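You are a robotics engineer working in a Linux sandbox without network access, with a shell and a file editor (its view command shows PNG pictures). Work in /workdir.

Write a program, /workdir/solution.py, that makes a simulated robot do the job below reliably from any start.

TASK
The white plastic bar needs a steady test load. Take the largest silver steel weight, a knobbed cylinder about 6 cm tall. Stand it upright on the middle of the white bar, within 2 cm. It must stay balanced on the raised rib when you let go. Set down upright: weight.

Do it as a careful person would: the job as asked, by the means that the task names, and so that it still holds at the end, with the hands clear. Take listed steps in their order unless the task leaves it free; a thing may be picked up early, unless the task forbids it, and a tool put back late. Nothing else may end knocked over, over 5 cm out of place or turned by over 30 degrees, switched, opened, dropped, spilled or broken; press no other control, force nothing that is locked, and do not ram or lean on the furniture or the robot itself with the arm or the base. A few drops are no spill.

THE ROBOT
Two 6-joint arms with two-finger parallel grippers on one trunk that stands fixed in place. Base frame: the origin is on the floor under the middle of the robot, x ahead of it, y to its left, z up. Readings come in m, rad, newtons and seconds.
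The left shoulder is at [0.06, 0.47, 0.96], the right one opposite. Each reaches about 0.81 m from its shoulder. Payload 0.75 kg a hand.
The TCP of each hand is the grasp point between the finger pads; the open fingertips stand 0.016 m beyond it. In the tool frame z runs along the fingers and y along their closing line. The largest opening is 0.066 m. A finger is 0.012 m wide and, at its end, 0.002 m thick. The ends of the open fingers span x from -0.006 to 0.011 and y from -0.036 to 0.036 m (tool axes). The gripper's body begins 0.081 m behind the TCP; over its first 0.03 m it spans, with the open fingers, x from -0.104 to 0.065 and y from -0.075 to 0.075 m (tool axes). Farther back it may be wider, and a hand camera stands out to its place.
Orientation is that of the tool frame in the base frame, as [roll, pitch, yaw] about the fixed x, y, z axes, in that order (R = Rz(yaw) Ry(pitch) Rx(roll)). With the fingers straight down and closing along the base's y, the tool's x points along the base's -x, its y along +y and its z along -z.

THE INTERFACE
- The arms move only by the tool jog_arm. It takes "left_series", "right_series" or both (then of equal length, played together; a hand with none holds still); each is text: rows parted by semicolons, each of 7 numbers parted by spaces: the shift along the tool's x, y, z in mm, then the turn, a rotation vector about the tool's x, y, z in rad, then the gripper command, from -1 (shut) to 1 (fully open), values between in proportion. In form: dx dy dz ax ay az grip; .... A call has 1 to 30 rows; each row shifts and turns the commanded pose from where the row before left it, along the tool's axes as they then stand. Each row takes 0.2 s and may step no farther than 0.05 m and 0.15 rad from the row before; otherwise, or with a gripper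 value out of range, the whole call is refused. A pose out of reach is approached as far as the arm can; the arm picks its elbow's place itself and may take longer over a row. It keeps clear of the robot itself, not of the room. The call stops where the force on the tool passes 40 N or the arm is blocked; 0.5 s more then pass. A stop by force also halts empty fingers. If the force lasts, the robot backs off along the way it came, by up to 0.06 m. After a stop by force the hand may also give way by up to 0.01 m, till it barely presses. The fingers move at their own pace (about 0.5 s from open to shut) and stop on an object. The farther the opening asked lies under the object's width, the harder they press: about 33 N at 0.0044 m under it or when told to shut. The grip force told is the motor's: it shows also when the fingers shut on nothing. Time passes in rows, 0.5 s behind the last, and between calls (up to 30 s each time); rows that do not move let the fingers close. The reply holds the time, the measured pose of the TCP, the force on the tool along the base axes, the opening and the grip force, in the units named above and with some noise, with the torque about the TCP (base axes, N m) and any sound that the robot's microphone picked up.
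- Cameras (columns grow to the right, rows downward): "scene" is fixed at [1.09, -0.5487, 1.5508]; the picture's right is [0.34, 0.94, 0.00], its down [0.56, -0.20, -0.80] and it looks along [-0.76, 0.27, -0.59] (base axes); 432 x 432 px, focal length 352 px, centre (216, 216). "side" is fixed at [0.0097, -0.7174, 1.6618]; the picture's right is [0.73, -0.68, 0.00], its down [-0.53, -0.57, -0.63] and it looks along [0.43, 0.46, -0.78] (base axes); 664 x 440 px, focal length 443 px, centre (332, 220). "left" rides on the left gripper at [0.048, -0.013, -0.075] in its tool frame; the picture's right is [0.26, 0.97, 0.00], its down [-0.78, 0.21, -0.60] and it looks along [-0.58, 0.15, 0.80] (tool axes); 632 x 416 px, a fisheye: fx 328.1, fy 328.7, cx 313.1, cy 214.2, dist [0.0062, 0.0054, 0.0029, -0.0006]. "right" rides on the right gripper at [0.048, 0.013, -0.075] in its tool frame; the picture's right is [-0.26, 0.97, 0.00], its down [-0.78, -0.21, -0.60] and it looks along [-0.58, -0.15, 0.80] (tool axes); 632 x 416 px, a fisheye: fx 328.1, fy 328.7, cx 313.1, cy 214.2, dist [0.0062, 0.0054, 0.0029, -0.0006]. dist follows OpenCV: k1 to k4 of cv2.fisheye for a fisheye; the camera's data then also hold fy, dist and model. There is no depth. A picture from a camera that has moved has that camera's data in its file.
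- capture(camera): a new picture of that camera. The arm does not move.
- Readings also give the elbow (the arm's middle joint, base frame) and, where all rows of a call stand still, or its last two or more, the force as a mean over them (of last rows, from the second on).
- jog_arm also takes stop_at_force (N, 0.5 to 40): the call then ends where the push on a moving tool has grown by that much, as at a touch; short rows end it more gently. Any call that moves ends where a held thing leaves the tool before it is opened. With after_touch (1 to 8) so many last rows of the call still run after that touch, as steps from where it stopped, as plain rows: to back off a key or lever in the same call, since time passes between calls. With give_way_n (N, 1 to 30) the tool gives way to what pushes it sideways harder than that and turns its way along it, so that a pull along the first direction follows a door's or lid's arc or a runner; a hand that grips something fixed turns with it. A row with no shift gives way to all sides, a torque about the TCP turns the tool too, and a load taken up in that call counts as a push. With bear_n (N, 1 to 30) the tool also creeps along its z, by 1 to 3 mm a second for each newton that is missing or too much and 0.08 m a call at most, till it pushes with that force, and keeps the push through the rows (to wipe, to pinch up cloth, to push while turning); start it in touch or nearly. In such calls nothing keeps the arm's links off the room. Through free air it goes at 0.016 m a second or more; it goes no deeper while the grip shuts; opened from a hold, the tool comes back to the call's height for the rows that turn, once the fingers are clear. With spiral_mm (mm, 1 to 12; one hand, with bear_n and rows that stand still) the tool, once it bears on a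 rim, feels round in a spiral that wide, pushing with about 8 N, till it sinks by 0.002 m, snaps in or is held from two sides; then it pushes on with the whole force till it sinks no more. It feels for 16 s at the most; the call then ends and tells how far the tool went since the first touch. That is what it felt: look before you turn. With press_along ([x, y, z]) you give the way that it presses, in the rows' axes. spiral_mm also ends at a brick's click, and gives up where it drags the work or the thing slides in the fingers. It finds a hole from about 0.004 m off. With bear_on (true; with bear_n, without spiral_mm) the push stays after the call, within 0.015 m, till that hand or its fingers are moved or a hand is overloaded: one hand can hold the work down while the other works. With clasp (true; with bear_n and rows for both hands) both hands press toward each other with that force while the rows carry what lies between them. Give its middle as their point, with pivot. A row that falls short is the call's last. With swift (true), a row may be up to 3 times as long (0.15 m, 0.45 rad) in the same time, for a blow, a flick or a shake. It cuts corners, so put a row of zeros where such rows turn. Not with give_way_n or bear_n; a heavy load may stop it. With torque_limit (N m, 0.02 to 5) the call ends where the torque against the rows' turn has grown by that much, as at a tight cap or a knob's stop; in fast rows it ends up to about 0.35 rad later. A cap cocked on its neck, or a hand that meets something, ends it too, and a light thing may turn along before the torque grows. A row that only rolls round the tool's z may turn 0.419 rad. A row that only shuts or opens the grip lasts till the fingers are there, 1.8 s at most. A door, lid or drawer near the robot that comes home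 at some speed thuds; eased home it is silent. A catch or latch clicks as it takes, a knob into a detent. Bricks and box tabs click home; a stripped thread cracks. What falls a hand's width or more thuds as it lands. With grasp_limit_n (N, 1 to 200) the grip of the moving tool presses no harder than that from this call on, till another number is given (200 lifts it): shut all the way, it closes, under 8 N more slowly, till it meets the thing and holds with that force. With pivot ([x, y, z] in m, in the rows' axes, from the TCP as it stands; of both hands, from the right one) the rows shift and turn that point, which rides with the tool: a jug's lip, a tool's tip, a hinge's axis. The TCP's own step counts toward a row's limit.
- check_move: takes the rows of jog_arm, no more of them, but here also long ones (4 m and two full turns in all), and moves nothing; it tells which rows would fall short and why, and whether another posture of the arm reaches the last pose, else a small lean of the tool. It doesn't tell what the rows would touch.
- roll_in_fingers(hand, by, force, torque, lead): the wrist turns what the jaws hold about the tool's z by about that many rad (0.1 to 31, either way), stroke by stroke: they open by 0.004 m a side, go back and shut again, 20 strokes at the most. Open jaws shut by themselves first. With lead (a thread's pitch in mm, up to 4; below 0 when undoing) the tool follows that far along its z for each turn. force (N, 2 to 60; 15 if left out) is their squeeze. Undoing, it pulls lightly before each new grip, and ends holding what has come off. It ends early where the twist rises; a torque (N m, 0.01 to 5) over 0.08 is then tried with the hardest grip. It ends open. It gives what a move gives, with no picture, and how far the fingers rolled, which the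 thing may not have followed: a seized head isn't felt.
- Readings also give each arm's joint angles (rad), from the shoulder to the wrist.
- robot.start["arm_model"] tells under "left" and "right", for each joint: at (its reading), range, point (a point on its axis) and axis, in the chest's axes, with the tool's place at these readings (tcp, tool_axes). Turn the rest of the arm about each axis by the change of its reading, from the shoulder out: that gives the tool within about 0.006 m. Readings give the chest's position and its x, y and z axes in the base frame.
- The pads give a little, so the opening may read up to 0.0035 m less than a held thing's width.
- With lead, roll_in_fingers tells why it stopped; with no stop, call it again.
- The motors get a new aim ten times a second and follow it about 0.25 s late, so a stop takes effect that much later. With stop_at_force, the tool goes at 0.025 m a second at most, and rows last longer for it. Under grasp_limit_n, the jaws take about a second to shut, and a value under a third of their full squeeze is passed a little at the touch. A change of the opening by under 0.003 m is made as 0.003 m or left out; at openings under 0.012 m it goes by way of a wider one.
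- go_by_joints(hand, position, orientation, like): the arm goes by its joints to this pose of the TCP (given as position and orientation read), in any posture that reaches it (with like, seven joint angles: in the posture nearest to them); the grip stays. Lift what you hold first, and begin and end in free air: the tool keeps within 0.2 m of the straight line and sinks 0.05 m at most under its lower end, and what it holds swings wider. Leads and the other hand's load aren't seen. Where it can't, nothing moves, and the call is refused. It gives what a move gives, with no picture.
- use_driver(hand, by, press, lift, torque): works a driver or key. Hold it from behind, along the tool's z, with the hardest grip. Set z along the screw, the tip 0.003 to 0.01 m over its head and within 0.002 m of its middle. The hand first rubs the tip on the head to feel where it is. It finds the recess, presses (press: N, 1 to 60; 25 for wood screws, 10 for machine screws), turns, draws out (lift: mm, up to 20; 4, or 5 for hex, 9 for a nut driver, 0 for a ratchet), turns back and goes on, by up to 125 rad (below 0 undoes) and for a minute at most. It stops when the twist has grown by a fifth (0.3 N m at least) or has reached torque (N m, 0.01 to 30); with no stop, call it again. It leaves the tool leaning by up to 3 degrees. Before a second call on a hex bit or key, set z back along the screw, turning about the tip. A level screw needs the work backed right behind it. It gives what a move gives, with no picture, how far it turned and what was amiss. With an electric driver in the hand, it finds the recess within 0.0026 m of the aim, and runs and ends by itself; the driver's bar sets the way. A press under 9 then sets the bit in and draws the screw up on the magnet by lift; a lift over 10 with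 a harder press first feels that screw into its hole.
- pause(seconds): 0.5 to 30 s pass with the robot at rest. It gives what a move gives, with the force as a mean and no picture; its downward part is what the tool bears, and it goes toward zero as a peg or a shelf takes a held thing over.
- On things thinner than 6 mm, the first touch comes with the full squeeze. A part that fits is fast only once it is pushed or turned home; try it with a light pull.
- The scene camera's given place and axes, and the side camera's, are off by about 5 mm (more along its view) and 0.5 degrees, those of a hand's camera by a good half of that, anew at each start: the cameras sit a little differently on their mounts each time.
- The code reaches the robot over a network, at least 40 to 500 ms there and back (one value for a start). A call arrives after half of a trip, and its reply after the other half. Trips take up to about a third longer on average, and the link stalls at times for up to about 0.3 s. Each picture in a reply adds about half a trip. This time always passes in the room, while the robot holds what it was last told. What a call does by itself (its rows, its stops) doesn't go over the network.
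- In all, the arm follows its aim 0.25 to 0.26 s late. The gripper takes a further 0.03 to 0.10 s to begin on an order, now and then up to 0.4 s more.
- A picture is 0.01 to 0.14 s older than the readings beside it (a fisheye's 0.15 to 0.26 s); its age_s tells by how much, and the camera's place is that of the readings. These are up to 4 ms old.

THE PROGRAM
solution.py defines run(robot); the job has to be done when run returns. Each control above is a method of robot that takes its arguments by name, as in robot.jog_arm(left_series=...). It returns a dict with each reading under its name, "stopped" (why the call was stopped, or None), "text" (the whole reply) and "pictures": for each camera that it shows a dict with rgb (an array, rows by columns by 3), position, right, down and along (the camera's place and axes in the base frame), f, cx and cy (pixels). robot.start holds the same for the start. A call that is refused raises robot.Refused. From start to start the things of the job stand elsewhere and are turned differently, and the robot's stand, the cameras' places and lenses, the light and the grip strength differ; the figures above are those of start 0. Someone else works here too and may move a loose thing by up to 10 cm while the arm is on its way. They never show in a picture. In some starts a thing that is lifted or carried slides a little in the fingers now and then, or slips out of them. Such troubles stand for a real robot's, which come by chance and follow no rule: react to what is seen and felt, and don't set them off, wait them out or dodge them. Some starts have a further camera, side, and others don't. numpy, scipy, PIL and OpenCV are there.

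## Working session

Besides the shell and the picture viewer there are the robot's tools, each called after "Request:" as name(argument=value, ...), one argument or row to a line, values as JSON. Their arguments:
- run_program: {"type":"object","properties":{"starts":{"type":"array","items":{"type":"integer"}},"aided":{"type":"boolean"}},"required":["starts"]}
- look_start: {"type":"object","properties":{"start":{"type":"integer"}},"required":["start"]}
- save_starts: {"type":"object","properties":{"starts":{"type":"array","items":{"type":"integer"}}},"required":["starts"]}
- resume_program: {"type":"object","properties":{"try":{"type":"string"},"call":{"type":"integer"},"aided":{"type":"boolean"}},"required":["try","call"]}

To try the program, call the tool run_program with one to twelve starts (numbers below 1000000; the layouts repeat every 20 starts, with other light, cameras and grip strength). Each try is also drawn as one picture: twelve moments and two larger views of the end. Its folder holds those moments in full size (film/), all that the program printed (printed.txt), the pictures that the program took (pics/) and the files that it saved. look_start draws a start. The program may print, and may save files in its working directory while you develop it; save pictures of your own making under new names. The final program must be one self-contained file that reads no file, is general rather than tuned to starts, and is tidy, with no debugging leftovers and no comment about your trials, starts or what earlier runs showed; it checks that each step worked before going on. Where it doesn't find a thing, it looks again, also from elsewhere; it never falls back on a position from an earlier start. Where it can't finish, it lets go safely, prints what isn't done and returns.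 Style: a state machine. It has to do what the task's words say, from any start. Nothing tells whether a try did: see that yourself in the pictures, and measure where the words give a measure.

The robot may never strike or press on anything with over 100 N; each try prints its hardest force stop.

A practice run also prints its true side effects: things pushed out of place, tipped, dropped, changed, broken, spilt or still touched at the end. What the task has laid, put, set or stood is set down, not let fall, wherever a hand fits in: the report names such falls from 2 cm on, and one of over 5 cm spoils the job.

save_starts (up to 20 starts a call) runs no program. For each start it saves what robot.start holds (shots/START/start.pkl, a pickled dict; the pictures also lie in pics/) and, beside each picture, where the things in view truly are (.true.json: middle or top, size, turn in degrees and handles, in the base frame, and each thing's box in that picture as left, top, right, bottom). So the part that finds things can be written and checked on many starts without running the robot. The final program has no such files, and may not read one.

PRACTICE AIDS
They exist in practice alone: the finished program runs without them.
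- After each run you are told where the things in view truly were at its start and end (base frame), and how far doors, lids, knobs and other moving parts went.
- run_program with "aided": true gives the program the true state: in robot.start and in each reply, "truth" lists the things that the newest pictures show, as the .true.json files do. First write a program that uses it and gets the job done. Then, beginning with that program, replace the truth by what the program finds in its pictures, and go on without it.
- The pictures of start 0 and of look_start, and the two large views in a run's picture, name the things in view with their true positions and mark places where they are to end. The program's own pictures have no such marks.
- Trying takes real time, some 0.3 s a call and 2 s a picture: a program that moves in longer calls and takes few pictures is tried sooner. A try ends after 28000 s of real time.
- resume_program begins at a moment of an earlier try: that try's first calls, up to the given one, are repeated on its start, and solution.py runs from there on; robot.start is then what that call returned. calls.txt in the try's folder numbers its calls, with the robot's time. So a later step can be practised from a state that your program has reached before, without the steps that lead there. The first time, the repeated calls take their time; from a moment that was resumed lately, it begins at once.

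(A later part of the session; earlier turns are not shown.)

Request:
run_program(
  starts=[610,611,612,613,614,615,616,617,618,619],
)

```text
start 610: the program ran to its end; ended at 145 s after 96 calls; force stops 0; side effects: none; picture: runs/041_start610/film.png
truly, at the start (base frame, m): 500 g test weight middle [0.43, -0.12, 0.831], turned -90.0 degrees; white bar middle [0.45, 0.08, 0.818], turned -90.0 degrees; plus jog button middle [0.542, 0.273, 0.856], slid to -0.0 (shut 0.0, open 0.004); stop knob middle [0.593, 0.249, 0.879], slid to 0.0 (shut 0.0, open 0.008); minus jog button middle [0.542, 0.313, 0.856], slid to -0.0 (shut 0.0, open 0.004); sweep button middle [0.542, 0.357, 0.856], slid to -0.0 (shut 0.0, open 0.004); home button middle [0.542, 0.397, 0.856], slid to -0.0 (shut 0.0, open 0.004); angle dial middle [0.631, 0.307, 0.861], turned to 120.0 degrees (shut -120.0, open 120.0); speed dial middle [0.589, 0.373, 0.861], turned to 40.0 degrees (shut -40.0, open 40.0); meter switch middle [0.563, -0.267, 0.857], turned to 60.0 degrees (shut 0.0, open 60.0); go button middle [0.542, 0.437, 0.856], slid to -0.0 (shut 0.0, open 0.004); turntable middle [0.704, 0.0, 0.909], turned to 90.0 degrees (shut 0.0, open 90.0); log button middle [0.537, -0.335, 0.852], slid to -0.0 (shut 0.0, open 0.004); force plate middle [0.722, 0.0, 0.937], slid to -0.0 (shut 0.0, open 0.0); drive switch middle [0.589, 0.433, 0.861], turned to 60.0 degrees (shut 0.0, open 60.0); tare button middle [0.575, -0.313, 0.852], slid to -0.0 (shut 0.0, open 0.004)
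truly, at the end (base frame, m): 500 g test weight middle [0.449, 0.083, 0.868], turned -66.0 degrees; white bar middle [0.45, 0.08, 0.818], turned -90.0 degrees; go button middle [0.542, 0.437, 0.856], slid to -0.0 (shut 0.0, open 0.004); home button middle [0.542, 0.397, 0.856], slid to -0.0 (shut 0.0, open 0.004); sweep button middle [0.542, 0.357, 0.856], slid to -0.0 (shut 0.0, open 0.004); unit dial middle [0.563, -0.403, 0.857], turned to -40.0 degrees (shut -40.0, open 40.0); drive switch middle [0.589, 0.433, 0.861], turned to 60.0 degrees (shut 0.0, open 60.0); 20 g test weight middle [0.54, -0.513, 0.819], turned -90.0 degrees; minus jog button middle [0.542, 0.313, 0.856], slid to -0.0 (shut 0.0, open 0.004); 50 g test weight middle [0.54, -0.541, 0.822], turned -90.0 degrees; speed dial middle [0.589, 0.373, 0.861], turned to 40.0 degrees (shut -40.0, open 40.0); 100 g test weight middle [0.54, -0.575, 0.826], turned -90.0 degrees; thin bar middle [0.55, 0.585, 0.818], turned -87.0 degrees; 200 g test weight middle [0.54, -0.615, 0.831], turned -90.0 degrees; weight block middle [0.54, -0.569, 0.808], turned -90.0 degrees; plus jog button middle [0.542, 0.273, 0.856], slid to -0.0 (shut 0.0, open 0.004)
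truly, parts that move: plus jog button slides from 0 (shut) to 4 (open) mm: -0 at the start, -0 to -0 on the way, -0 at the end; stop knob slides from 0 (shut) to 8 (open) mm: 0 at the start, 0 to 0 on the way, 0 at the end; minus jog button slides from 0 (shut) to 4 (open) mm: -0 at the start, -0 to -0 on the way, -0 at the end; sweep button slides from 0 (shut) to 4 (open) mm: -0 at the start, -0 to -0 on the way, -0 at the end; home button slides from 0 (shut) to 4 (open) mm: -0 at the start, -0 to -0 on the way, -0 at the end; angle dial turns from -120 (shut) to 120 (open) degrees: 120 at the start, 120 to 120 on the way, 120 at the end; speed dial turns from -40 (shut) to 40 (open) degrees: 40 at the start, 40 to 40 on the way, 40 at the end; meter switch turns from 0 (shut) to 60 (open) degrees: 60 at the start, 60 to 60 on the way, 60 at the end
The weight stands on the middle of the rib.

start 611: the program ran to its end; ended at 205 s after 126 calls; force stops 0; side effects: none; picture: runs/041_start611/film.png
truly, at the start (base frame, m): 500 g test weight middle [0.53, -0.07, 0.831], turned -90.0 degrees; white bar middle [0.55, 0.13, 0.818], turned -90.0 degrees; plus jog button middle [0.642, 0.323, 0.856], slid to -0.0 (shut 0.0, open 0.004); minus jog button middle [0.642, 0.363, 0.856], slid to -0.0 (shut 0.0, open 0.004); stop knob middle [0.693, 0.299, 0.879], slid to 0.0 (shut 0.0, open 0.008); sweep button middle [0.642, 0.407, 0.856], slid to -0.0 (shut 0.0, open 0.004)
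truly, at the end (base frame, m): 500 g test weight middle [0.549, 0.13, 0.868], turned -71.0 degrees; white bar middle [0.55, 0.13, 0.818], turned -90.0 degrees; 50 g test weight middle [0.64, -0.491, 0.822], turned -90.0 degrees; 100 g test weight middle [0.64, -0.525, 0.826], turned -90.0 degrees; plus jog button middle [0.642, 0.323, 0.856], slid to -0.0 (shut 0.0, open 0.004); 20 g test weight middle [0.64, -0.463, 0.819], turned -90.0 degrees; 200 g test weight middle [0.64, -0.565, 0.831], turned -90.0 degrees; unit dial middle [0.663, -0.353, 0.857], turned to -40.0 degrees (shut -40.0, open 40.0); weight block middle [0.64, -0.519, 0.808], turned -90.0 degrees; log button middle [0.637, -0.285, 0.852], slid to -0.0 (shut 0.0, open 0.004); stop knob middle [0.693, 0.299, 0.879], slid to 0.0 (shut 0.0, open 0.008); clear button middle [0.675, -0.307, 0.852], slid to -0.0 (shut 0.0, open 0.004); angle dial middle [0.731, 0.357, 0.861], turned to 120.0 degrees (shut -120.0, open 120.0)
truly, parts that move: plus jog button slides from 0 (shut) to 4 (open) mm: -0 at the start, -0 to -0 on the way, -0 at the end; minus jog button slides from 0 (shut) to 4 (open) mm: -0 at the start, -0 to -0 on the way, -0 at the end; stop knob slides from 0 (shut) to 8 (open) mm: 0 at the start, 0 to 0 on the way, 0 at the end; sweep button slides from 0 (shut) to 4 (open) mm: -0 at the start, -0 to -0 on the way, -0 at the end; home button slides from 0 (shut) to 4 (open) mm: -0 at the start, -0 to -0 on the way, -0 at the end; drive switch turns from 0 (shut) to 60 (open) degrees: 60 at the start, 60 to 60 on the way, 60 at the end; speed dial turns from -40 (shut) to 40 (open) degrees: 40 at the start, 40 to 40 on the way, 40 at the end; angle dial turns from -120 (shut) to 120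 (open) degrees: 120 at the start, 120 to 120 on the way, 120 at the end
Setback while trying to carry the weight; the fingers are 28 mm apart.
The weight stands on the middle of the rib.

start 612: the program ran to its end; ended at 141 s after 86 calls; force stops 0; side effects: none; picture: runs/041_start612/film.png
truly, at the start (base frame, m): 500 g test weight middle [0.48, -0.12, 0.831], turned -90.0 degrees; white bar middle [0.5, 0.08, 0.818], turned -90.0 degrees; plus jog button middle [0.592, 0.273, 0.856], slid to -0.0 (shut 0.0, open 0.004); minus jog button middle [0.592, 0.313, 0.856], slid to -0.0 (shut 0.0, open 0.004); stop knob middle [0.643, 0.249, 0.879], slid to 0.0 (shut 0.0, open 0.008); meter switch middle [0.613, -0.267, 0.857], turned to 60.0 degrees (shut 0.0, open 60.0); sweep button middle [0.592, 0.357, 0.856], slid to -0.0 (shut 0.0, open 0.004); log button middle [0.587, -0.335, 0.852], slid to -0.0 (shut 0.0, open 0.004); home button middle [0.592, 0.397, 0.856], slid to -0.0 (shut 0.0, open 0.004); tare button middle [0.625, -0.313, 0.852], slid to -0.0 (shut 0.0, open 0.004); angle dial middle [0.681, 0.307, 0.861], turned to 120.0 degrees (shut -120.0, open 120.0); speed dial middle [0.639, 0.373, 0.861], turned to 40.0 degrees (shut -40.0, open 40.0); clear button middle [0.625, -0.357, 0.852], slid to -0.0 (shut 0.0, open 0.004); go button middle [0.592, 0.437, 0.856], slid to -0.0 (shut 0.0, open 0.004); unit dial middle [0.613, -0.403, 0.857], turned to -40.0 degrees (shut -40.0, open 40.0)
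truly, at the end (base frame, m): 500 g test weight middle [0.5, 0.083, 0.868], turned -54.0 degrees; white bar middle [0.5, 0.08, 0.818], turned -90.0 degrees; go button middle [0.592, 0.437, 0.856], slid to -0.0 (shut 0.0, open 0.004); home button middle [0.592, 0.397, 0.856], slid to -0.0 (shut 0.0, open 0.004); sweep button middle [0.592, 0.357, 0.856], slid to -0.0 (shut 0.0, open 0.004); unit dial middle [0.613, -0.403, 0.857], turned to -40.0 degrees (shut -40.0, open 40.0); drive switch middle [0.639, 0.433, 0.861], turned to 60.0 degrees (shut 0.0, open 60.0); 20 g test weight middle [0.59, -0.513, 0.819], turned -90.0 degrees; 50 g test weight middle [0.59, -0.541, 0.822], turned -90.0 degrees; minus jog button middle [0.592, 0.313, 0.856], slid to -0.0 (shut 0.0, open 0.004); 100 g test weight middle [0.59, -0.575, 0.826], turned -90.0 degrees; speed dial middle [0.639, 0.373, 0.861], turned to 40.0 degrees (shut -40.0, open 40.0); 200 g test weight middle [0.59, -0.615, 0.831], turned -90.0 degrees; weight block middle [0.59, -0.569, 0.808], turned -90.0 degrees; thin bar middle [0.6, 0.585, 0.818], turned -87.0 degrees; plus jog button middle [0.592, 0.273, 0.856], slid to -0.0 (shut 0.0, open 0.004)
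truly, parts that move: plus jog button slides from 0 (shut) to 4 (open) mm: -0 at the start, -0 to -0 on the way, -0 at the end; minus jog button slides from 0 (shut) to 4 (open) mm: -0 at the start, -0 to -0 on the way, -0 at the end; stop knob slides from 0 (shut) to 8 (open) mm: 0 at the start, 0 to 0 on the way, 0 at the end; meter switch turns from 0 (shut) to 60 (open) degrees: 60 at the start, 60 to 60 on the way, 60 at the end; sweep button slides from 0 (shut) to 4 (open) mm: -0 at the start, -0 to -0 on the way, -0 at the end; log button slides from 0 (shut) to 4 (open) mm: -0 at the start, -0 to -0 on the way, -0 at the end; home button slides from 0 (shut) to 4 (open) mm: -0 at the start, -0 to -0 on the way, -0 at the end; tare button slides from 0 (shut) to 4 (open) mm: -0 at the start, -0 to -0 on the way, -0 at the end
Setback while trying to carry the weight; the fingers are 27 mm apart.
The weight stands on the middle of the rib.

start 613: the program ran to its end; ended at 251 s after 156 calls; force stops 0; side effects: none; picture: runs/041_start613/film.png
truly, at the start (base frame, m): 500 g test weight middle [0.48, -0.07, 0.831], turned -90.0 degrees; white bar middle [0.5, 0.13, 0.818], turned -90.0 degrees; meter switch middle [0.613, -0.217, 0.857], turned to 60.0 degrees (shut 0.0, open 60.0); log button middle [0.587, -0.285, 0.852], slid to -0.0 (shut 0.0, open 0.004); tare button middle [0.625, -0.263, 0.852], slid to -0.0 (shut 0.0, open 0.004); clear button middle [0.625, -0.307, 0.852], slid to -0.0 (shut 0.0, open 0.004); unit dial middle [0.613, -0.353, 0.857], turned to -40.0 degrees (shut -40.0, open 40.0); rubber tip middle [0.745, -0.125, 0.937], turned -90.0 degrees; touch probe middle [0.745, -0.125, 0.872], turned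 -90.0 degrees
truly, at the end (base frame, m): 500 g test weight middle [0.499, 0.13, 0.868], turned -56.0 degrees; white bar middle [0.5, 0.13, 0.818], turned -90.0 degrees; go button middle [0.592, 0.487, 0.856], slid to -0.0 (shut 0.0, open 0.004); home button middle [0.592, 0.447, 0.856], slid to -0.0 (shut 0.0, open 0.004); sweep button middle [0.592, 0.407, 0.856], slid to -0.0 (shut 0.0, open 0.004); minus jog button middle [0.592, 0.363, 0.856], slid to -0.0 (shut 0.0, open 0.004); drive switch middle [0.639, 0.483, 0.861], turned to 60.0 degrees (shut 0.0, open 60.0); plus jog button middle [0.592, 0.323, 0.856], slid to -0.0 (shut 0.0, open 0.004); 50 g test weight middle [0.59, -0.491, 0.822], turned -90.0 degrees; 100 g test weight middle [0.59, -0.525, 0.826], turned -90.0 degrees; speed dial middle [0.639, 0.423, 0.861], turned to 40.0 degrees (shut -40.0, open 40.0); 20 g test weight middle [0.59, -0.463, 0.819], turned -90.0 degrees; 200 g test weight middle [0.59, -0.565, 0.831], turned -90.0 degrees; unit dial middle [0.613, -0.353, 0.857], turned to -40.0 degrees (shut -40.0, open 40.0); weight block middle [0.59, -0.519, 0.808], turned -90.0 degrees; log button middle [0.587, -0.285, 0.852], slid to -0.0 (shut 0.0, open 0.004)
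truly, parts that move: meter switch turns from 0 (shut) to 60 (open) degrees: 60 at the start, 60 to 60 on the way, 60 at the end; log button slides from 0 (shut) to 4 (open) mm: -0 at the start, -0 to -0 on the way, -0 at the end; tare button slides from 0 (shut) to 4 (open) mm: -0 at the start, -0 to -0 on the way, -0 at the end; clear button slides from 0 (shut) to 4 (open) mm: -0 at the start, -0 to -0 on the way, -0 at the end; unit dial turns from -40 (shut) to 40 (open) degrees: -40 at the start, -40 to -40 on the way, -40 at the end; go button slides from 0 (shut) to 4 (open) mm: -0 at the start, -0 to -0 on the way, -0 at the end; home button slides from 0 (shut) to 4 (open) mm: -0 at the start, -0 to -0 on the way, -0 at the end; sweep button slides from 0 (shut) to 4 (open) mm: -0 at the start, -0 to -0 on the way, -0 at the end
Setback while trying to carry the weight; the fingers are 36 mm apart.
Setback while trying to carry the weight; the fingers are 36 mm apart.
Setback while trying to carry the weight; the fingers are 28 mm apart.
The weight stands on the middle of the rib.

start 614: the program ran to its end; ended at 91 s after 58 calls; force stops 0; side effects: none; picture: runs/041_start614/film.png
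truly, at the start (base frame, m): 500 g test weight middle [0.53, -0.22, 0.831], turned -90.0 degrees; white bar middle [0.55, -0.02, 0.818], turned -90.0 degrees; meter switch middle [0.663, -0.367, 0.857], turned to 60.0 degrees (shut 0.0, open 60.0); log button middle [0.637, -0.435, 0.852], slid to -0.0 (shut 0.0, open 0.004); plus jog button middle [0.642, 0.173, 0.856], slid to -0.0 (shut 0.0, open 0.004); minus jog button middle [0.642, 0.213, 0.856], slid to -0.0 (shut 0.0, open 0.004); tare button middle [0.675, -0.413, 0.852], slid to -0.0 (shut 0.0, open 0.004)
truly, at the end (base frame, m): 500 g test weight middle [0.548, -0.021, 0.868], turned -75.0 degrees; white bar middle [0.55, -0.02, 0.818], turned -90.0 degrees; log button middle [0.637, -0.435, 0.852], slid to -0.0 (shut 0.0, open 0.004); go button middle [0.642, 0.337, 0.856], slid to -0.0 (shut 0.0, open 0.004); unit dial middle [0.663, -0.503, 0.857], turned to -40.0 degrees (shut -40.0, open 40.0); thin bar middle [0.65, 0.485, 0.818], turned -87.0 degrees; clear button middle [0.675, -0.457, 0.852], slid to -0.0 (shut 0.0, open 0.004); home button middle [0.642, 0.297, 0.856], slid to -0.0 (shut 0.0, open 0.004); meter switch middle [0.663, -0.367, 0.857], turned to 60.0 degrees (shut 0.0, open 60.0); tare button middle [0.675, -0.413, 0.852], slid to -0.0 (shut 0.0, open 0.004); sweep button middle [0.642, 0.257, 0.856], slid to -0.0 (shut 0.0, open 0.004); drive switch middle [0.689, 0.333, 0.861], turned to 60.0 degrees (shut 0.0, open 60.0); 20 g test weight middle [0.64, -0.613, 0.819], turned -90.0 degrees; 50 g test weight middle [0.64, -0.641, 0.822], turned -90.0 degrees; round bar middle [0.655, 0.645, 0.818], turned -96.0 degrees; speed dial middle [0.689, 0.273, 0.861], turned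 to 40.0 degrees (shut -40.0, open 40.0)
truly, parts that move: meter switch turns from 0 (shut) to 60 (open) degrees: 60 at the start, 60 to 60 on the way, 60 at the end; log button slides from 0 (shut) to 4 (open) mm: -0 at the start, -0 to -0 on the way, -0 at the end; plus jog button slides from 0 (shut) to 4 (open) mm: -0 at the start, -0 to -0 on the way, -0 at the end; minus jog button slides from 0 (shut) to 4 (open) mm: -0 at the start, -0 to -0 on the way, -0 at the end; tare button slides from 0 (shut) to 4 (open) mm: -0 at the start, -0 to -0 on the way, -0 at the end; go button slides from 0 (shut) to 4 (open) mm: -0 at the start, -0 to -0 on the way, -0 at the end; home button slides from 0 (shut) to 4 (open) mm: -0 at the start, -0 to -0 on the way, -0 at the end; drive switch turns from 0 (shut) to 60 (open) degrees: 60 at the start, 60 to 60 on the way, 60 at the end
The weight stands on the middle of the rib.

start 615: the program ran to its end; ended at 195 s after 138 calls; force stops 0; side effects: none; picture: runs/041_start615/film.png
truly, at the start (base frame, m): 500 g test weight middle [0.43, -0.07, 0.831], turned -90.0 degrees; white bar middle [0.45, 0.13, 0.818], turned -90.0 degrees; plus jog button middle [0.542, 0.323, 0.856], slid to -0.0 (shut 0.0, open 0.004); stop knob middle [0.593, 0.299, 0.879], slid to 0.0 (shut 0.0, open 0.008); minus jog button middle [0.542, 0.363, 0.856], slid to -0.0 (shut 0.0, open 0.004); home button middle [0.542, 0.447, 0.856], slid to -0.0 (shut 0.0, open 0.004); angle dial middle [0.631, 0.357, 0.861], turned to 120.0 degrees (shut -120.0, open 120.0); speed dial middle [0.589, 0.423, 0.861], turned to 40.0 degrees (shut -40.0, open 40.0); go button middle [0.542, 0.487, 0.856], slid to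 -0.0 (shut 0.0, open 0.004); meter switch middle [0.563, -0.217, 0.857], turned to 60.0 degrees (shut 0.0, open 60.0); log button middle [0.537, -0.285, 0.852], slid to -0.0 (shut 0.0, open 0.004); drive switch middle [0.589, 0.483, 0.861], turned to 60.0 degrees (shut 0.0, open 60.0); turntable middle [0.704, 0.05, 0.909], turned to 90.0 degrees (shut 0.0, open 90.0); tare button middle [0.575, -0.263, 0.852], slid to -0.0 (shut 0.0, open 0.004); force plate middle [0.722, 0.05, 0.937], slid to -0.0 (shut 0.0, open 0.0); clear button middle [0.575, -0.307, 0.852], slid to -0.0 (shut 0.0, open 0.004)
truly, at the end (base frame, m): 500 g test weight middle [0.449, 0.131, 0.868], turned -70.0 degrees; white bar middle [0.45, 0.13, 0.818], turned -90.0 degrees; minus jog button middle [0.542, 0.363, 0.856], slid to -0.0 (shut 0.0, open 0.004); plus jog button middle [0.542, 0.323, 0.856], slid to -0.0 (shut 0.0, open 0.004); 50 g test weight middle [0.54, -0.491, 0.822], turned -90.0 degrees; 100 g test weight middle [0.54, -0.525, 0.826], turned -90.0 degrees; 20 g test weight middle [0.54, -0.463, 0.819], turned -90.0 degrees; unit dial middle [0.563, -0.353, 0.857], turned to -40.0 degrees (shut -40.0, open 40.0); 200 g test weight middle [0.54, -0.565, 0.831], turned -90.0 degrees; weight block middle [0.54, -0.519, 0.808], turned -90.0 degrees; log button middle [0.537, -0.285, 0.852], slid to -0.0 (shut 0.0, open 0.004); stop knob middle [0.593, 0.299, 0.879], slid to 0.0 (shut 0.0, open 0.008); clear button middle [0.575, -0.307, 0.852], slid to -0.0 (shut 0.0, open 0.004); angle dial middle [0.631, 0.357, 0.861], turned to 120.0 degrees (shut -120.0, open 120.0); tare button middle [0.575, -0.263, 0.852], slid to -0.0 (shut 0.0, open 0.004); meter switch middle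 [0.563, -0.217, 0.857], turned to 60.0 degrees (shut 0.0, open 60.0)
truly, parts that move: plus jog button slides from 0 (shut) to 4 (open) mm: -0 at the start, -0 to -0 on the way, -0 at the end; stop knob slides from 0 (shut) to 8 (open) mm: 0 at the start, 0 to 0 on the way, 0 at the end; minus jog button slides from 0 (shut) to 4 (open) mm: -0 at the start, -0 to -0 on the way, -0 at the end; home button slides from 0 (shut) to 4 (open) mm: -0 at the start, -0 to -0 on the way, -0 at the end; angle dial turns from -120 (shut) to 120 (open) degrees: 120 at the start, 120 to 120 on the way, 120 at the end; speed dial turns from -40 (shut) to 40 (open) degrees: 40 at the start, 40 to 40 on the way, 40 at the end; go button slides from 0 (shut) to 4 (open) mm: -0 at the start, -0 to -0 on the way, -0 at the end; meter switch turns from 0 (shut) to 60 (open) degrees: 60 at the start, 60 to 60 on the way, 60 at the end
Setback while trying to carry the weight; the fingers are 35 mm apart.
The weight stands on the middle of the rib.

start 616: the program ran to its end; ended at 175 s after 104 calls; force stops 0; side effects: none; picture: runs/041_start616/film.png
truly, at the start (base frame, m): 500 g test weight middle [0.43, -0.07, 0.831], turned -90.0 degrees; white bar middle [0.45, 0.13, 0.818], turned -90.0 degrees; meter switch middle [0.563, -0.217, 0.857], turned to 60.0 degrees (shut 0.0, open 60.0); log button middle [0.537, -0.285, 0.852], slid to -0.0 (shut 0.0, open 0.004); tare button middle [0.575, -0.263, 0.852], slid to -0.0 (shut 0.0, open 0.004); clear button middle [0.575, -0.307, 0.852], slid to -0.0 (shut 0.0, open 0.004); rubber tip middle [0.695, -0.125, 0.937], turned -90.0 degrees; unit dial middle [0.563, -0.353, 0.857], turned to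 -40.0 degrees (shut -40.0, open 40.0); touch probe middle [0.695, -0.125, 0.872], turned -90.0 degrees; plus jog button middle [0.542, 0.323, 0.856], slid to -0.0 (shut 0.0, open 0.004); probe stand middle [0.695, -0.125, 0.827], turned -90.0 degrees; turntable middle [0.704, 0.05, 0.909], turned to 90.0 degrees (shut 0.0, open 90.0); force plate middle [0.722, 0.05, 0.937], slid to -0.0 (shut 0.0, open 0.0); stop knob middle [0.593, 0.299, 0.879], slid to 0.0 (shut 0.0, open 0.008); minus jog button middle [0.542, 0.363, 0.856], slid to -0.0 (shut 0.0, open 0.004)
truly, at the end (base frame, m): 500 g test weight middle [0.45, 0.131, 0.868], turned -67.0 degrees; white bar middle [0.45, 0.13, 0.818], turned -90.0 degrees; 50 g test weight middle [0.54, -0.491, 0.822], turned -90.0 degrees; 100 g test weight middle [0.54, -0.525, 0.826], turned -90.0 degrees; 20 g test weight middle [0.54, -0.463, 0.819], turned -90.0 degrees; plus jog button middle [0.542, 0.323, 0.856], slid to -0.0 (shut 0.0, open 0.004); unit dial middle [0.563, -0.353, 0.857], turned to -40.0 degrees (shut -40.0, open 40.0); 200 g test weight middle [0.54, -0.565, 0.831], turned -90.0 degrees; weight block middle [0.54, -0.519, 0.808], turned -90.0 degrees; log button middle [0.537, -0.285, 0.852], slid to -0.0 (shut 0.0, open 0.004); stop knob middle [0.593, 0.299, 0.879], slid to 0.0 (shut 0.0, open 0.008); angle dial middle [0.631, 0.357, 0.861], turned to 120.0 degrees (shut -120.0, open 120.0); tare button middle [0.575, -0.263, 0.852], slid to -0.0 (shut 0.0, open 0.004); meter switch middle [0.563, -0.217, 0.857], turned to 60.0 degrees (shut 0.0, open 60.0); test log card middle [0.645, -0.55, 0.8], turned -86.0 degrees; self-inking stamp middle [0.65, -0.695, 0.832], turned -90.0 degrees
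truly, parts that move: meter switch turns from 0 (shut) to 60 (open) degrees: 60 at the start, 60 to 60 on the way, 60 at the end; log button slides from 0 (shut) to 4 (open) mm: -0 at the start, -0 to -0 on the way, -0 at the end; tare button slides from 0 (shut) to 4 (open) mm: -0 at the start, -0 to -0 on the way, -0 at the end; clear button slides from 0 (shut) to 4 (open) mm: -0 at the start, -0 to -0 on the way, -0 at the end; unit dial turns from -40 (shut) to 40 (open) degrees: -40 at the start, -40 to -40 on the way, -40 at the end; plus jog button slides from 0 (shut) to 4 (open) mm: -0 at the start, -0 to -0 on the way, -0 at the end; turntable turns from 0 (shut) to 90 (open) degrees: 90 at the start, 90 to 90 on the way, 90 at the end; force plate slides from 0 (shut) to 0 (open) mm: -0 at the start, -0 to -0 on the way, -0 at the end
Setback while trying to bring the fingers round the weight; the fingers are 66 mm apart.
The weight stands on the middle of the rib.

start 617: the program ran to its end; ended at 144 s after 93 calls; force stops 0; side effects: none; picture: runs/041_start617/film.png
truly, at the start (base frame, m): 500 g test weight middle [0.43, -0.12, 0.831], turned -90.0 degrees; white bar middle [0.45, 0.08, 0.818], turned -90.0 degrees; meter switch middle [0.563, -0.267, 0.857], turned to 60.0 degrees (shut 0.0, open 60.0); log button middle [0.537, -0.335, 0.852], slid to -0.0 (shut 0.0, open 0.004); tare button middle [0.575, -0.313, 0.852], slid to -0.0 (shut 0.0, open 0.004); clear button middle [0.575, -0.357, 0.852], slid to -0.0 (shut 0.0, open 0.004); plus jog button middle [0.542, 0.273, 0.856], slid to -0.0 (shut 0.0, open 0.004); unit dial middle [0.563, -0.403, 0.857], turned to -40.0 degrees (shut -40.0, open 40.0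); rubber tip middle [0.695, -0.175, 0.937], turned -90.0 degrees; stop knob middle [0.593, 0.249, 0.879], slid to 0.0 (shut 0.0, open 0.008); minus jog button middle [0.542, 0.313, 0.856], slid to -0.0 (shut 0.0, open 0.004); touch probe middle [0.695, -0.175, 0.872], turned -90.0 degrees; sweep button middle [0.542, 0.357, 0.856], slid to -0.0 (shut 0.0, open 0.004); turntable middle [0.704, 0.0, 0.909], turned to 90.0 degrees (shut 0.0, open 90.0); probe stand middle [0.695, -0.175, 0.827], turned -90.0 degrees
truly, at the end (base frame, m): 500 g test weight middle [0.451, 0.08, 0.868], turned -68.0 degrees; white bar middle [0.45, 0.08, 0.818], turned -90.0 degrees; go button middle [0.542, 0.437, 0.856], slid to -0.0 (shut 0.0, open 0.004); home button middle [0.542, 0.397, 0.856], slid to -0.0 (shut 0.0, open 0.004); sweep button middle [0.542, 0.357, 0.856], slid to -0.0 (shut 0.0, open 0.004); unit dial middle [0.563, -0.403, 0.857], turned to -40.0 degrees (shut -40.0, open 40.0); log button middle [0.537, -0.335, 0.852], slid to -0.0 (shut 0.0, open 0.004); 20 g test weight middle [0.54, -0.513, 0.819], turned -90.0 degrees; 50 g test weight middle [0.54, -0.541, 0.822], turned -90.0 degrees; minus jog button middle [0.542, 0.313, 0.856], slid to -0.0 (shut 0.0, open 0.004); speed dial middle [0.589, 0.373, 0.861], turned to 40.0 degrees (shut -40.0, open 40.0); 100 g test weight middle [0.54, -0.575, 0.826], turned -90.0 degrees; clear button middle [0.575, -0.357, 0.852], slid to -0.0 (shut 0.0, open 0.004); 200 g test weight middle [0.54, -0.615, 0.831], turned -90.0 degrees; weight block middle [0.54, -0.569, 0.808], turned -90.0 degrees; thin bar middle [0.55, 0.585, 0.818], turned -87.0 degrees
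truly, parts that move: meter switch turns from 0 (shut) to 60 (open) degrees: 60 at the start, 60 to 60 on the way, 60 at the end; log button slides from 0 (shut) to 4 (open) mm: -0 at the start, -0 to -0 on the way, -0 at the end; tare button slides from 0 (shut) to 4 (open) mm: -0 at the start, -0 to -0 on the way, -0 at the end; clear button slides from 0 (shut) to 4 (open) mm: -0 at the start, -0 to -0 on the way, -0 at the end; plus jog button slides from 0 (shut) to 4 (open) mm: -0 at the start, -0 to -0 on the way, -0 at the end; unit dial turns from -40 (shut) to 40 (open) degrees: -40 at the start, -40 to -40 on the way, -40 at the end; stop knob slides from 0 (shut) to 8 (open) mm: 0 at the start, 0 to 0 on the way, 0 at the end; minus jog button slides from 0 (shut) to 4 (open) mm: -0 at the start, -0 to -0 on the way, -0 at the end
The weight stands on the middle of the rib.

start 618: the program ran to its end; ended at 104 s after 59 calls; force stops 0; side effects: none; picture: runs/041_start618/film.png
truly, at the start (base frame, m): 500 g test weight middle [0.43, -0.02, 0.831], turned -90.0 degrees; white bar middle [0.45, 0.18, 0.818], turned -90.0 degrees; meter switch middle [0.563, -0.167, 0.857], turned to 60.0 degrees (shut 0.0, open 60.0); log button middle [0.537, -0.235, 0.852], slid to -0.0 (shut 0.0, open 0.004); tare button middle [0.575, -0.213, 0.852], slid to -0.0 (shut 0.0, open 0.004); clear button middle [0.575, -0.257, 0.852], slid to -0.0 (shut 0.0, open 0.004); rubber tip middle [0.695, -0.075, 0.937], turned -90.0 degrees; unit dial middle [0.563, -0.303, 0.857], turned to -40.0 degrees (shut -40.0, open 40.0); touch probe middle [0.695, -0.075, 0.872], turned -90.0 degrees; plus jog button middle [0.542, 0.373, 0.856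], slid to -0.0 (shut 0.0, open 0.004); turntable middle [0.704, 0.1, 0.909], turned to 90.0 degrees (shut 0.0, open 90.0); probe stand middle [0.695, -0.075, 0.827], turned -90.0 degrees; stop knob middle [0.593, 0.349, 0.879], slid to 0.0 (shut 0.0, open 0.008); force plate middle [0.722, 0.1, 0.937], slid to -0.0 (shut 0.0, open 0.0); minus jog button middle [0.542, 0.413, 0.856], slid to -0.0 (shut 0.0, open 0.004)
truly, at the end (base frame, m): 500 g test weight middle [0.45, 0.182, 0.868], turned -74.0 degrees; white bar middle [0.45, 0.18, 0.818], turned -90.0 degrees; 100 g test weight middle [0.54, -0.475, 0.826], turned -90.0 degrees; 200 g test weight middle [0.54, -0.515, 0.831], turned -90.0 degrees; plus jog button middle [0.542, 0.373, 0.856], slid to -0.0 (shut 0.0, open 0.004); 50 g test weight middle [0.54, -0.441, 0.822], turned -90.0 degrees; 20 g test weight middle [0.54, -0.413, 0.819], turned -90.0 degrees; weight block middle [0.54, -0.469, 0.808], turned -90.0 degrees; stop knob middle [0.593, 0.349, 0.879], slid to 0.0 (shut 0.0, open 0.008); unit dial middle [0.563, -0.303, 0.857], turned to -40.0 degrees (shut -40.0, open 40.0); angle dial middle [0.631, 0.407, 0.861], turned to 120.0 degrees (shut -120.0, open 120.0); log button middle [0.537, -0.235, 0.852], slid to -0.0 (shut 0.0, open 0.004); clear button middle [0.575, -0.257, 0.852], slid to -0.0 (shut 0.0, open 0.004); test log card middle [0.645, -0.5, 0.8], turned -86.0 degrees; tare button middle [0.575, -0.213, 0.852], slid to -0.0 (shut 0.0, open 0.004); self-inking stamp middle [0.65, -0.645, 0.832], turned -90.0 degrees
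truly, parts that move: meter switch turns from 0 (shut) to 60 (open) degrees: 60 at the start, 60 to 60 on the way, 60 at the end; log button slides from 0 (shut) to 4 (open) mm: -0 at the start, -0 to -0 on the way, -0 at the end; tare button slides from 0 (shut) to 4 (open) mm: -0 at the start, -0 to -0 on the way, -0 at the end; clear button slides from 0 (shut) to 4 (open) mm: -0 at the start, -0 to -0 on the way, -0 at the end; unit dial turns from -40 (shut) to 40 (open) degrees: -40 at the start, -40 to -40 on the way, -40 at the end; plus jog button slides from 0 (shut) to 4 (open) mm: -0 at the start, -0 to -0 on the way, -0 at the end; turntable turns from 0 (shut) to 90 (open) degrees: 90 at the start, 90 to 90 on the way, 90 at the end; stop knob slides from 0 (shut) to 8 (open) mm: 0 at the start, 0 to 0 on the way, 0 at the end
The weight stands on the middle of the rib.

start 619: the program ran to its end; ended at 200 s after 112 calls; force stops 0; side effects: none; picture: runs/041_start619/film.png
truly, at the start (base frame, m): 500 g test weight middle [0.43, -0.12, 0.831], turned -90.0 degrees; white bar middle [0.45, 0.08, 0.818], turned -90.0 degrees; meter switch middle [0.563, -0.267, 0.857], turned to 60.0 degrees (shut 0.0, open 60.0); log button middle [0.537, -0.335, 0.852], slid to -0.0 (shut 0.0, open 0.004); plus jog button middle [0.542, 0.273, 0.856], slid to -0.0 (shut 0.0, open 0.004); tare button middle [0.575, -0.313, 0.852], slid to -0.0 (shut 0.0, open 0.004); stop knob middle [0.593, 0.249, 0.879], slid to 0.0 (shut 0.0, open 0.008); minus jog button middle [0.542, 0.313, 0.856], slid to -0.0 (shut 0.0, open 0.004); clear button middle [0.575, -0.357, 0.852], slid to -0.0 (shut 0.0, open 0.004); rubber tip middle [0.695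, -0.175, 0.937], turned -90.0 degrees; unit dial middle [0.563, -0.403, 0.857], turned to -40.0 degrees (shut -40.0, open 40.0)
truly, at the end (base frame, m): 500 g test weight middle [0.449, 0.082, 0.868], turned -67.0 degrees; white bar middle [0.45, 0.08, 0.818], turned -90.0 degrees; go button middle [0.542, 0.437, 0.856], slid to -0.0 (shut 0.0, open 0.004); home button middle [0.542, 0.397, 0.856], slid to -0.0 (shut 0.0, open 0.004); sweep button middle [0.542, 0.357, 0.856], slid to -0.0 (shut 0.0, open 0.004); drive switch middle [0.589, 0.433, 0.861], turned to 60.0 degrees (shut 0.0, open 60.0); unit dial middle [0.563, -0.403, 0.857], turned to -40.0 degrees (shut -40.0, open 40.0); minus jog button middle [0.542, 0.313, 0.856], slid to -0.0 (shut 0.0, open 0.004); log button middle [0.537, -0.335, 0.852], slid to -0.0 (shut 0.0, open 0.004); speed dial middle [0.589, 0.373, 0.861], turned to 40.0 degrees (shut -40.0, open 40.0); 20 g test weight middle [0.54, -0.513, 0.819], turned -90.0 degrees; 50 g test weight middle [0.54, -0.541, 0.822], turned -90.0 degrees; 100 g test weight middle [0.54, -0.575, 0.826], turned -90.0 degrees; thin bar middle [0.55, 0.585, 0.818], turned -87.0 degrees; plus jog button middle [0.542, 0.273, 0.856], slid to -0.0 (shut 0.0, open 0.004); 200 g test weight middle [0.54, -0.615, 0.831], turned -90.0 degrees
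truly, parts that move: meter switch turns from 0 (shut) to 60 (open) degrees: 60 at the start, 60 to 60 on the way, 60 at the end; log button slides from 0 (shut) to 4 (open) mm: -0 at the start, -0 to -0 on the way, -0 at the end; plus jog button slides from 0 (shut) to 4 (open) mm: -0 at the start, -0 to -0 on the way, -0 at the end; tare button slides from 0 (shut) to 4 (open) mm: -0 at the start, -0 to -0 on the way, -0 at the end; stop knob slides from 0 (shut) to 8 (open) mm: 0 at the start, 0 to 0 on the way, 0 at the end; minus jog button slides from 0 (shut) to 4 (open) mm: -0 at the start, -0 to -0 on the way, -0 at the end; clear button slides from 0 (shut) to 4 (open) mm: -0 at the start, -0 to -0 on the way, -0 at the end; unit dial turns from -40 (shut) to 40 (open) degrees: -40 at the start, -40 to -40 on the way, -40 at the end
Setback while trying to bring the fingers round the weight; the fingers are 66 mm apart.
The weight stands on the middle of the rib.
```

```bash
cd /workdir && md5sum solution.py final_v2.py && wc -l solution.py && ls runs | tail -12 && for s in 611 612 613 615 616 619; do echo "== $s"; cat runs/041_start$s/printed.txt | head -40; done
```

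```text
3b1903b91f22ac19376d40d66d9e375a  solution.py
3b1903b91f22ac19376d40d66d9e375a  final_v2.py
1513 solution.py
039_start558
040_start543
041_start610
041_start611
041_start612
041_start613
041_start614
041_start615
041_start616
041_start617
041_start618
041_start619
== 611
Setback while trying to carry the weight; the fingers are 28 mm apart.
The weight stands on the middle of the rib.
== 612
Setback while trying to carry the weight; the fingers are 27 mm apart.
The weight stands on the middle of the rib.
== 613
Setback while trying to carry the weight; the fingers are 36 mm apart.
Setback while trying to carry the weight; the fingers are 36 mm apart.
Setback while trying to carry the weight; the fingers are 28 mm apart.
The weight stands on the middle of the rib.
== 615
Setback while trying to carry the weight; the fingers are 35 mm apart.
The weight stands on the middle of the rib.
== 616
Setback while trying to bring the fingers round the weight; the fingers are 66 mm apart.
The weight stands on the middle of the rib.
== 619
Setback while trying to bring the fingers round the weight; the fingers are 66 mm apart.
The weight stands on the middle of the rib.
```

View /workdir/runs/041_start613/film.png

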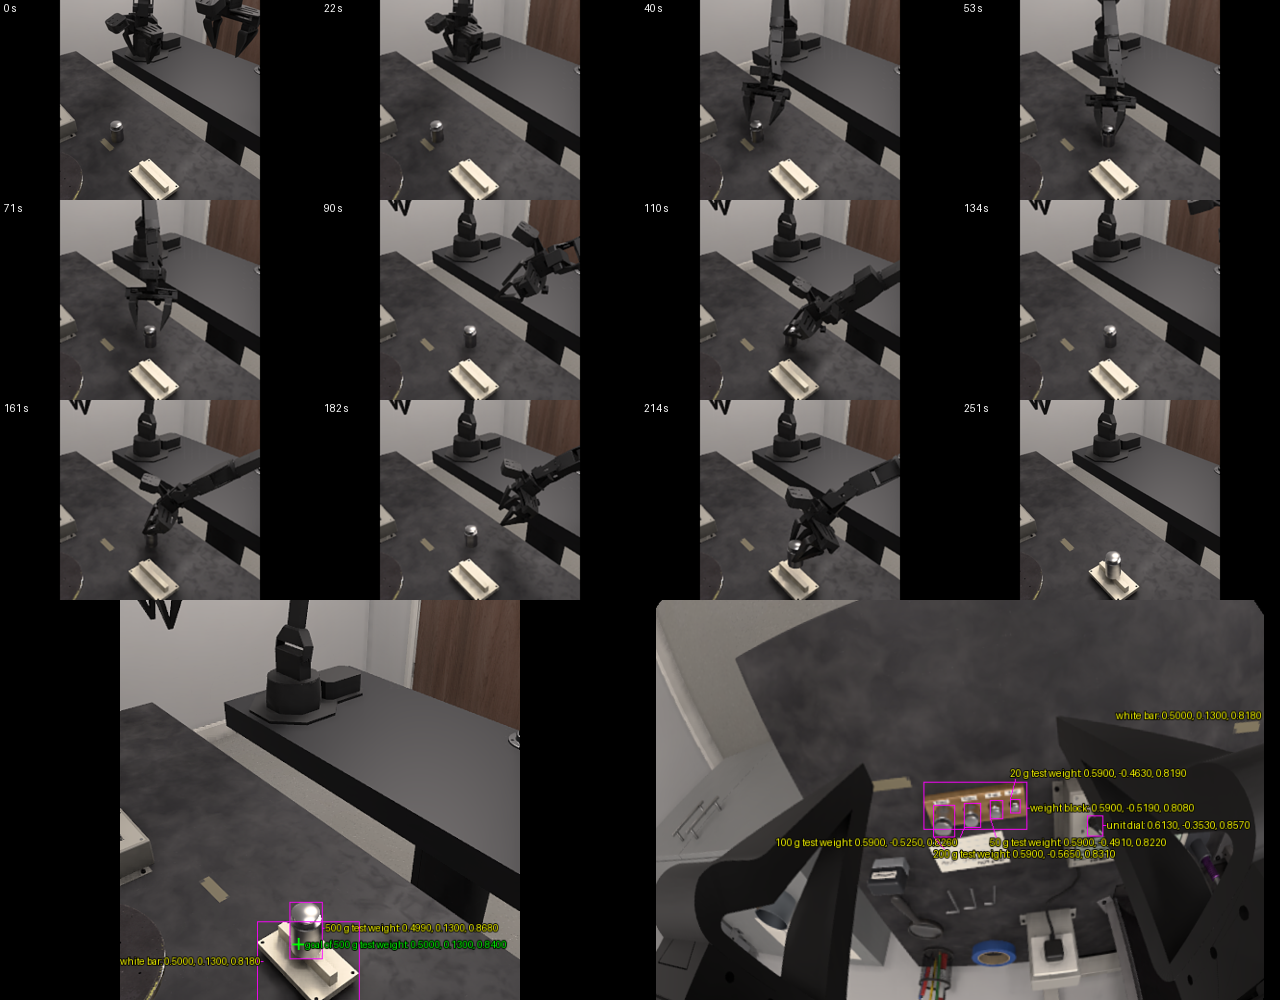

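View /workdir/runs/041_start616/film.png

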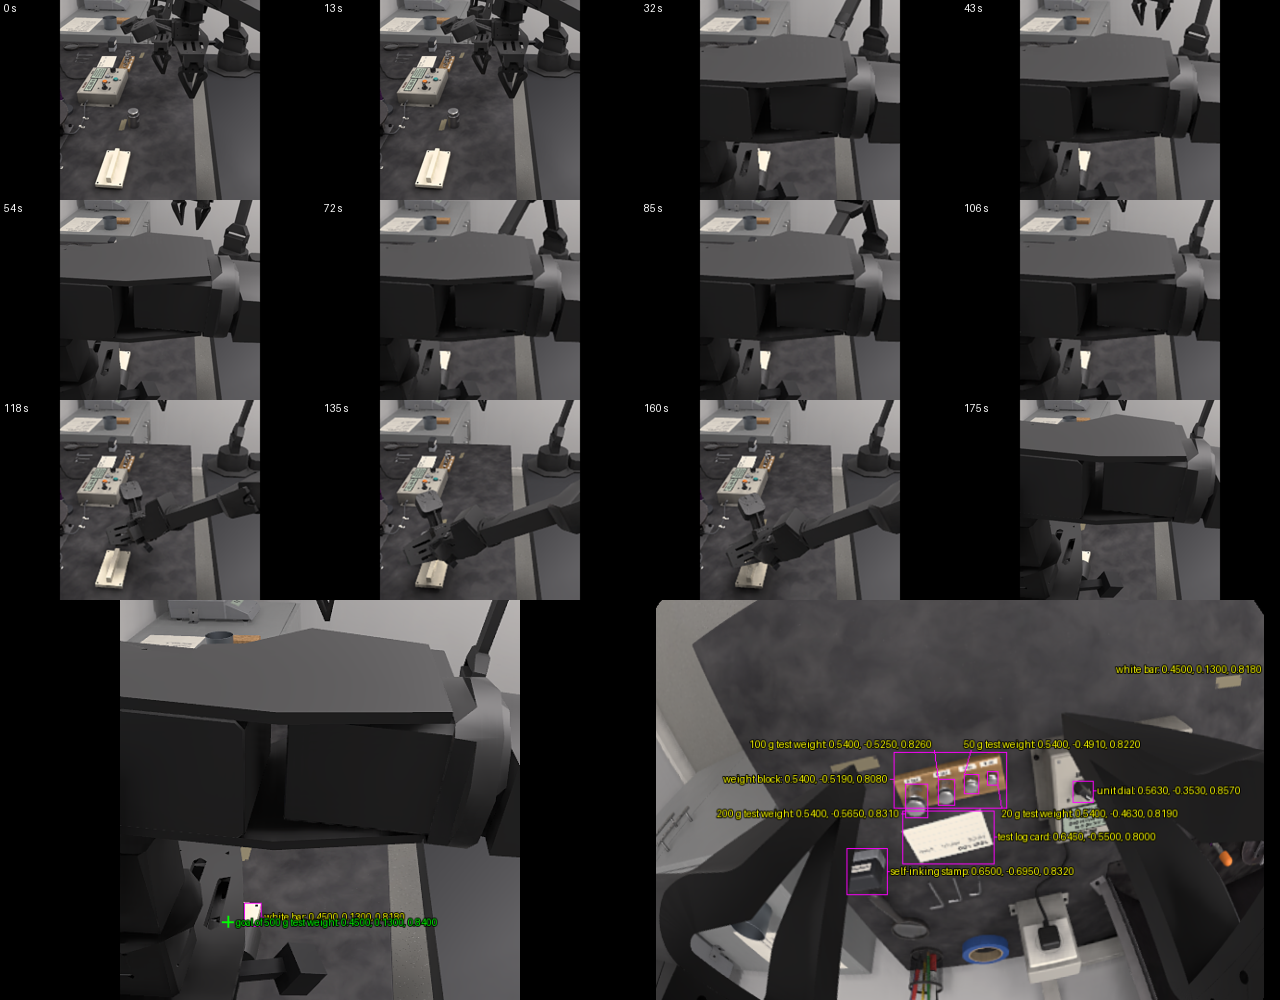

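```bash
cd /workdir && ls runs/041_start616 && ls runs/041_start616/pics | grep png | tr '\n' ' ' && echo && ls runs/041_start619/pics | grep png | tr '\n' ' ' && echo && cut -c1-150 runs/041_start616/calls.txt | head -50 && echo ... && cut -c1-150 runs/041_start619/calls.txt | head -40
```

```text
calls.txt
film
film.png
pics
printed.txt
solution.py
000_left.png 000_right.png 000_scene.png 000_side.png 001_scene.png 002_side.png 003_left.png 004_right.png 005_scene.png 006_side.png 007_left.png 008_right.png 015_right.png 018_right.png 026_scene.png 027_side.png 028_left.png 029_right.png 030_scene.png 031_side.png 032_left.png 033_right.png 038_right.png 041_right.png 043_right.png 045_right.png 048_right.png 050_right.png 052_right.png 055_right.png 057_right.png 069_right.png 077_left.png 080_left.png 082_left.png 084_left.png 086_left.png 089_left.png 092_left.png 095_left.png 097_left.png 098_left.png 099_left.png 101_left.png 104_left.png 106_left.png 108_left.png 110_left.png 113_left.png 115_left.png 122_left.png 
000_left.png 000_right.png 000_scene.png 000_side.png 001_scene.png 002_side.png 003_left.png 004_right.png 005_scene.png 006_side.png 007_left.png 008_right.png 015_right.png 018_right.png 025_scene.png 026_side.png 027_left.png 028_right.png 029_scene.png 030_side.png 031_left.png 032_right.png 037_right.png 040_right.png 042_right.png 044_right.png 047_right.png 049_right.png 051_right.png 054_right.png 057_right.png 070_right.png 079_left.png 081_left.png 083_left.png 086_left.png 088_left.png 090_left.png 093_left.png 095_left.png 099_left.png 101_left.png 102_left.png 103_left.png 106_left.png 108_left.png 110_left.png 112_left.png 115_left.png 117_left.png 119_left.png 121_left.png 124_left.png 131_left.png 
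1 0.1 s capture
2 0.3 s capture
3 0.6 s capture
4 0.7 s capture
5 12.6 s capture
6 12.7 s capture
7 12.9 s capture
8 13.0 s capture
9 20.8 s jog_arm
10 22.2 s jog_arm
11 26.2 s jog_arm
12 28.4 s jog_arm
13 28.5 s capture
14 32.2 s jog_arm
15 32.2 s capture
16 34.2 s jog_arm
17 35.6 s jog_arm
18 38.4 s jog_arm
19 40.0 s jog_arm
20 43.4 s jog_arm
21 43.5 s capture
22 43.7 s capture
23 43.8 s capture
24 44.0 s capture
25 54.4 s capture
26 54.6 s capture
27 54.7 s capture
28 54.9 s capture
29 57.4 s jog_arm
30 60.8 s jog_arm
31 63.1 s jog_arm
32 63.2 s capture
33 66.9 s jog_arm
34 67.0 s capture
35 68.5 s jog_arm
36 68.6 s capture
37 70.5 s jog_arm
38 70.5 s capture
39 72.4 s jog_arm
40 72.5 s capture
41 74.3 s jog_arm
42 74.4 s capture
43 76.5 s jog_arm
44 76.6 s capture
45 78.6 s jog_arm
46 78.7 s capture
47 83.1 s jog_arm
48 83.2 s capture
49 84.8 s jog_arm
50 86.1 s jog_arm
...
1 0.2 s capture
2 0.6 s capture
3 1.0 s capture
4 1.4 s capture
5 14.1 s capture
6 14.4 s capture
7 14.9 s capture
8 15.3 s capture
9 23.3 s jog_arm
10 24.9 s jog_arm
11 29.1 s jog_arm
12 31.5 s jog_arm
13 31.8 s capture
14 35.3 s jog_arm
15 35.6 s capture
16 37.6 s jog_arm
17 39.0 s jog_arm
18 41.4 s jog_arm
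19 43.1 s jog_arm
20 45.8 s jog_arm
21 46.0 s capture
22 46.5 s capture
23 46.9 s capture
24 47.3 s capture
25 58.1 s capture
26 58.5 s capture
27 58.8 s capture
28 59.2 s capture
29 62.8 s jog_arm
30 65.6 s jog_arm
31 68.2 s jog_arm
32 68.4 s capture
33 71.8 s jog_arm
34 72.1 s capture
35 73.9 s jog_arm
36 74.1 s capture
37 76.1 s jog_arm
38 76.3 s capture
39 78.4 s jog_arm
40 78.7 s capture
```

```bash
cd /workdir && python3 - <<'E'
from PIL import Image, ImageDraw
rows=[('616',['000_scene','026_scene','015_right','018_right','122_left']),('619',['000_scene','025_scene','015_right','018_right','131_left'])]
H=330
ims=[]
for s,ns in rows:
    r=[]
    for n in ns:
        im=Image.open(f'runs/041_start{s}/pics/{n}.png').convert('RGB')
        im=im.resize((int(im.width*H/im.height),H))
        ImageDraw.Draw(im).text((4,4),f'{s} {n}',fill=(255,255,0))
        r.append(im)
    ims.append(r)
W=max(sum(i.width for i in r) for r in ims)
out=Image.new('RGB',(W,H*2))
for k,r in enumerate(ims):
    x=0
    for i in r:
        out.paste(i,(x,k*H)); x+=i.width
out.save('check_616_619.png'); print(out.size)
E
```

```text
(2163, 660)
```

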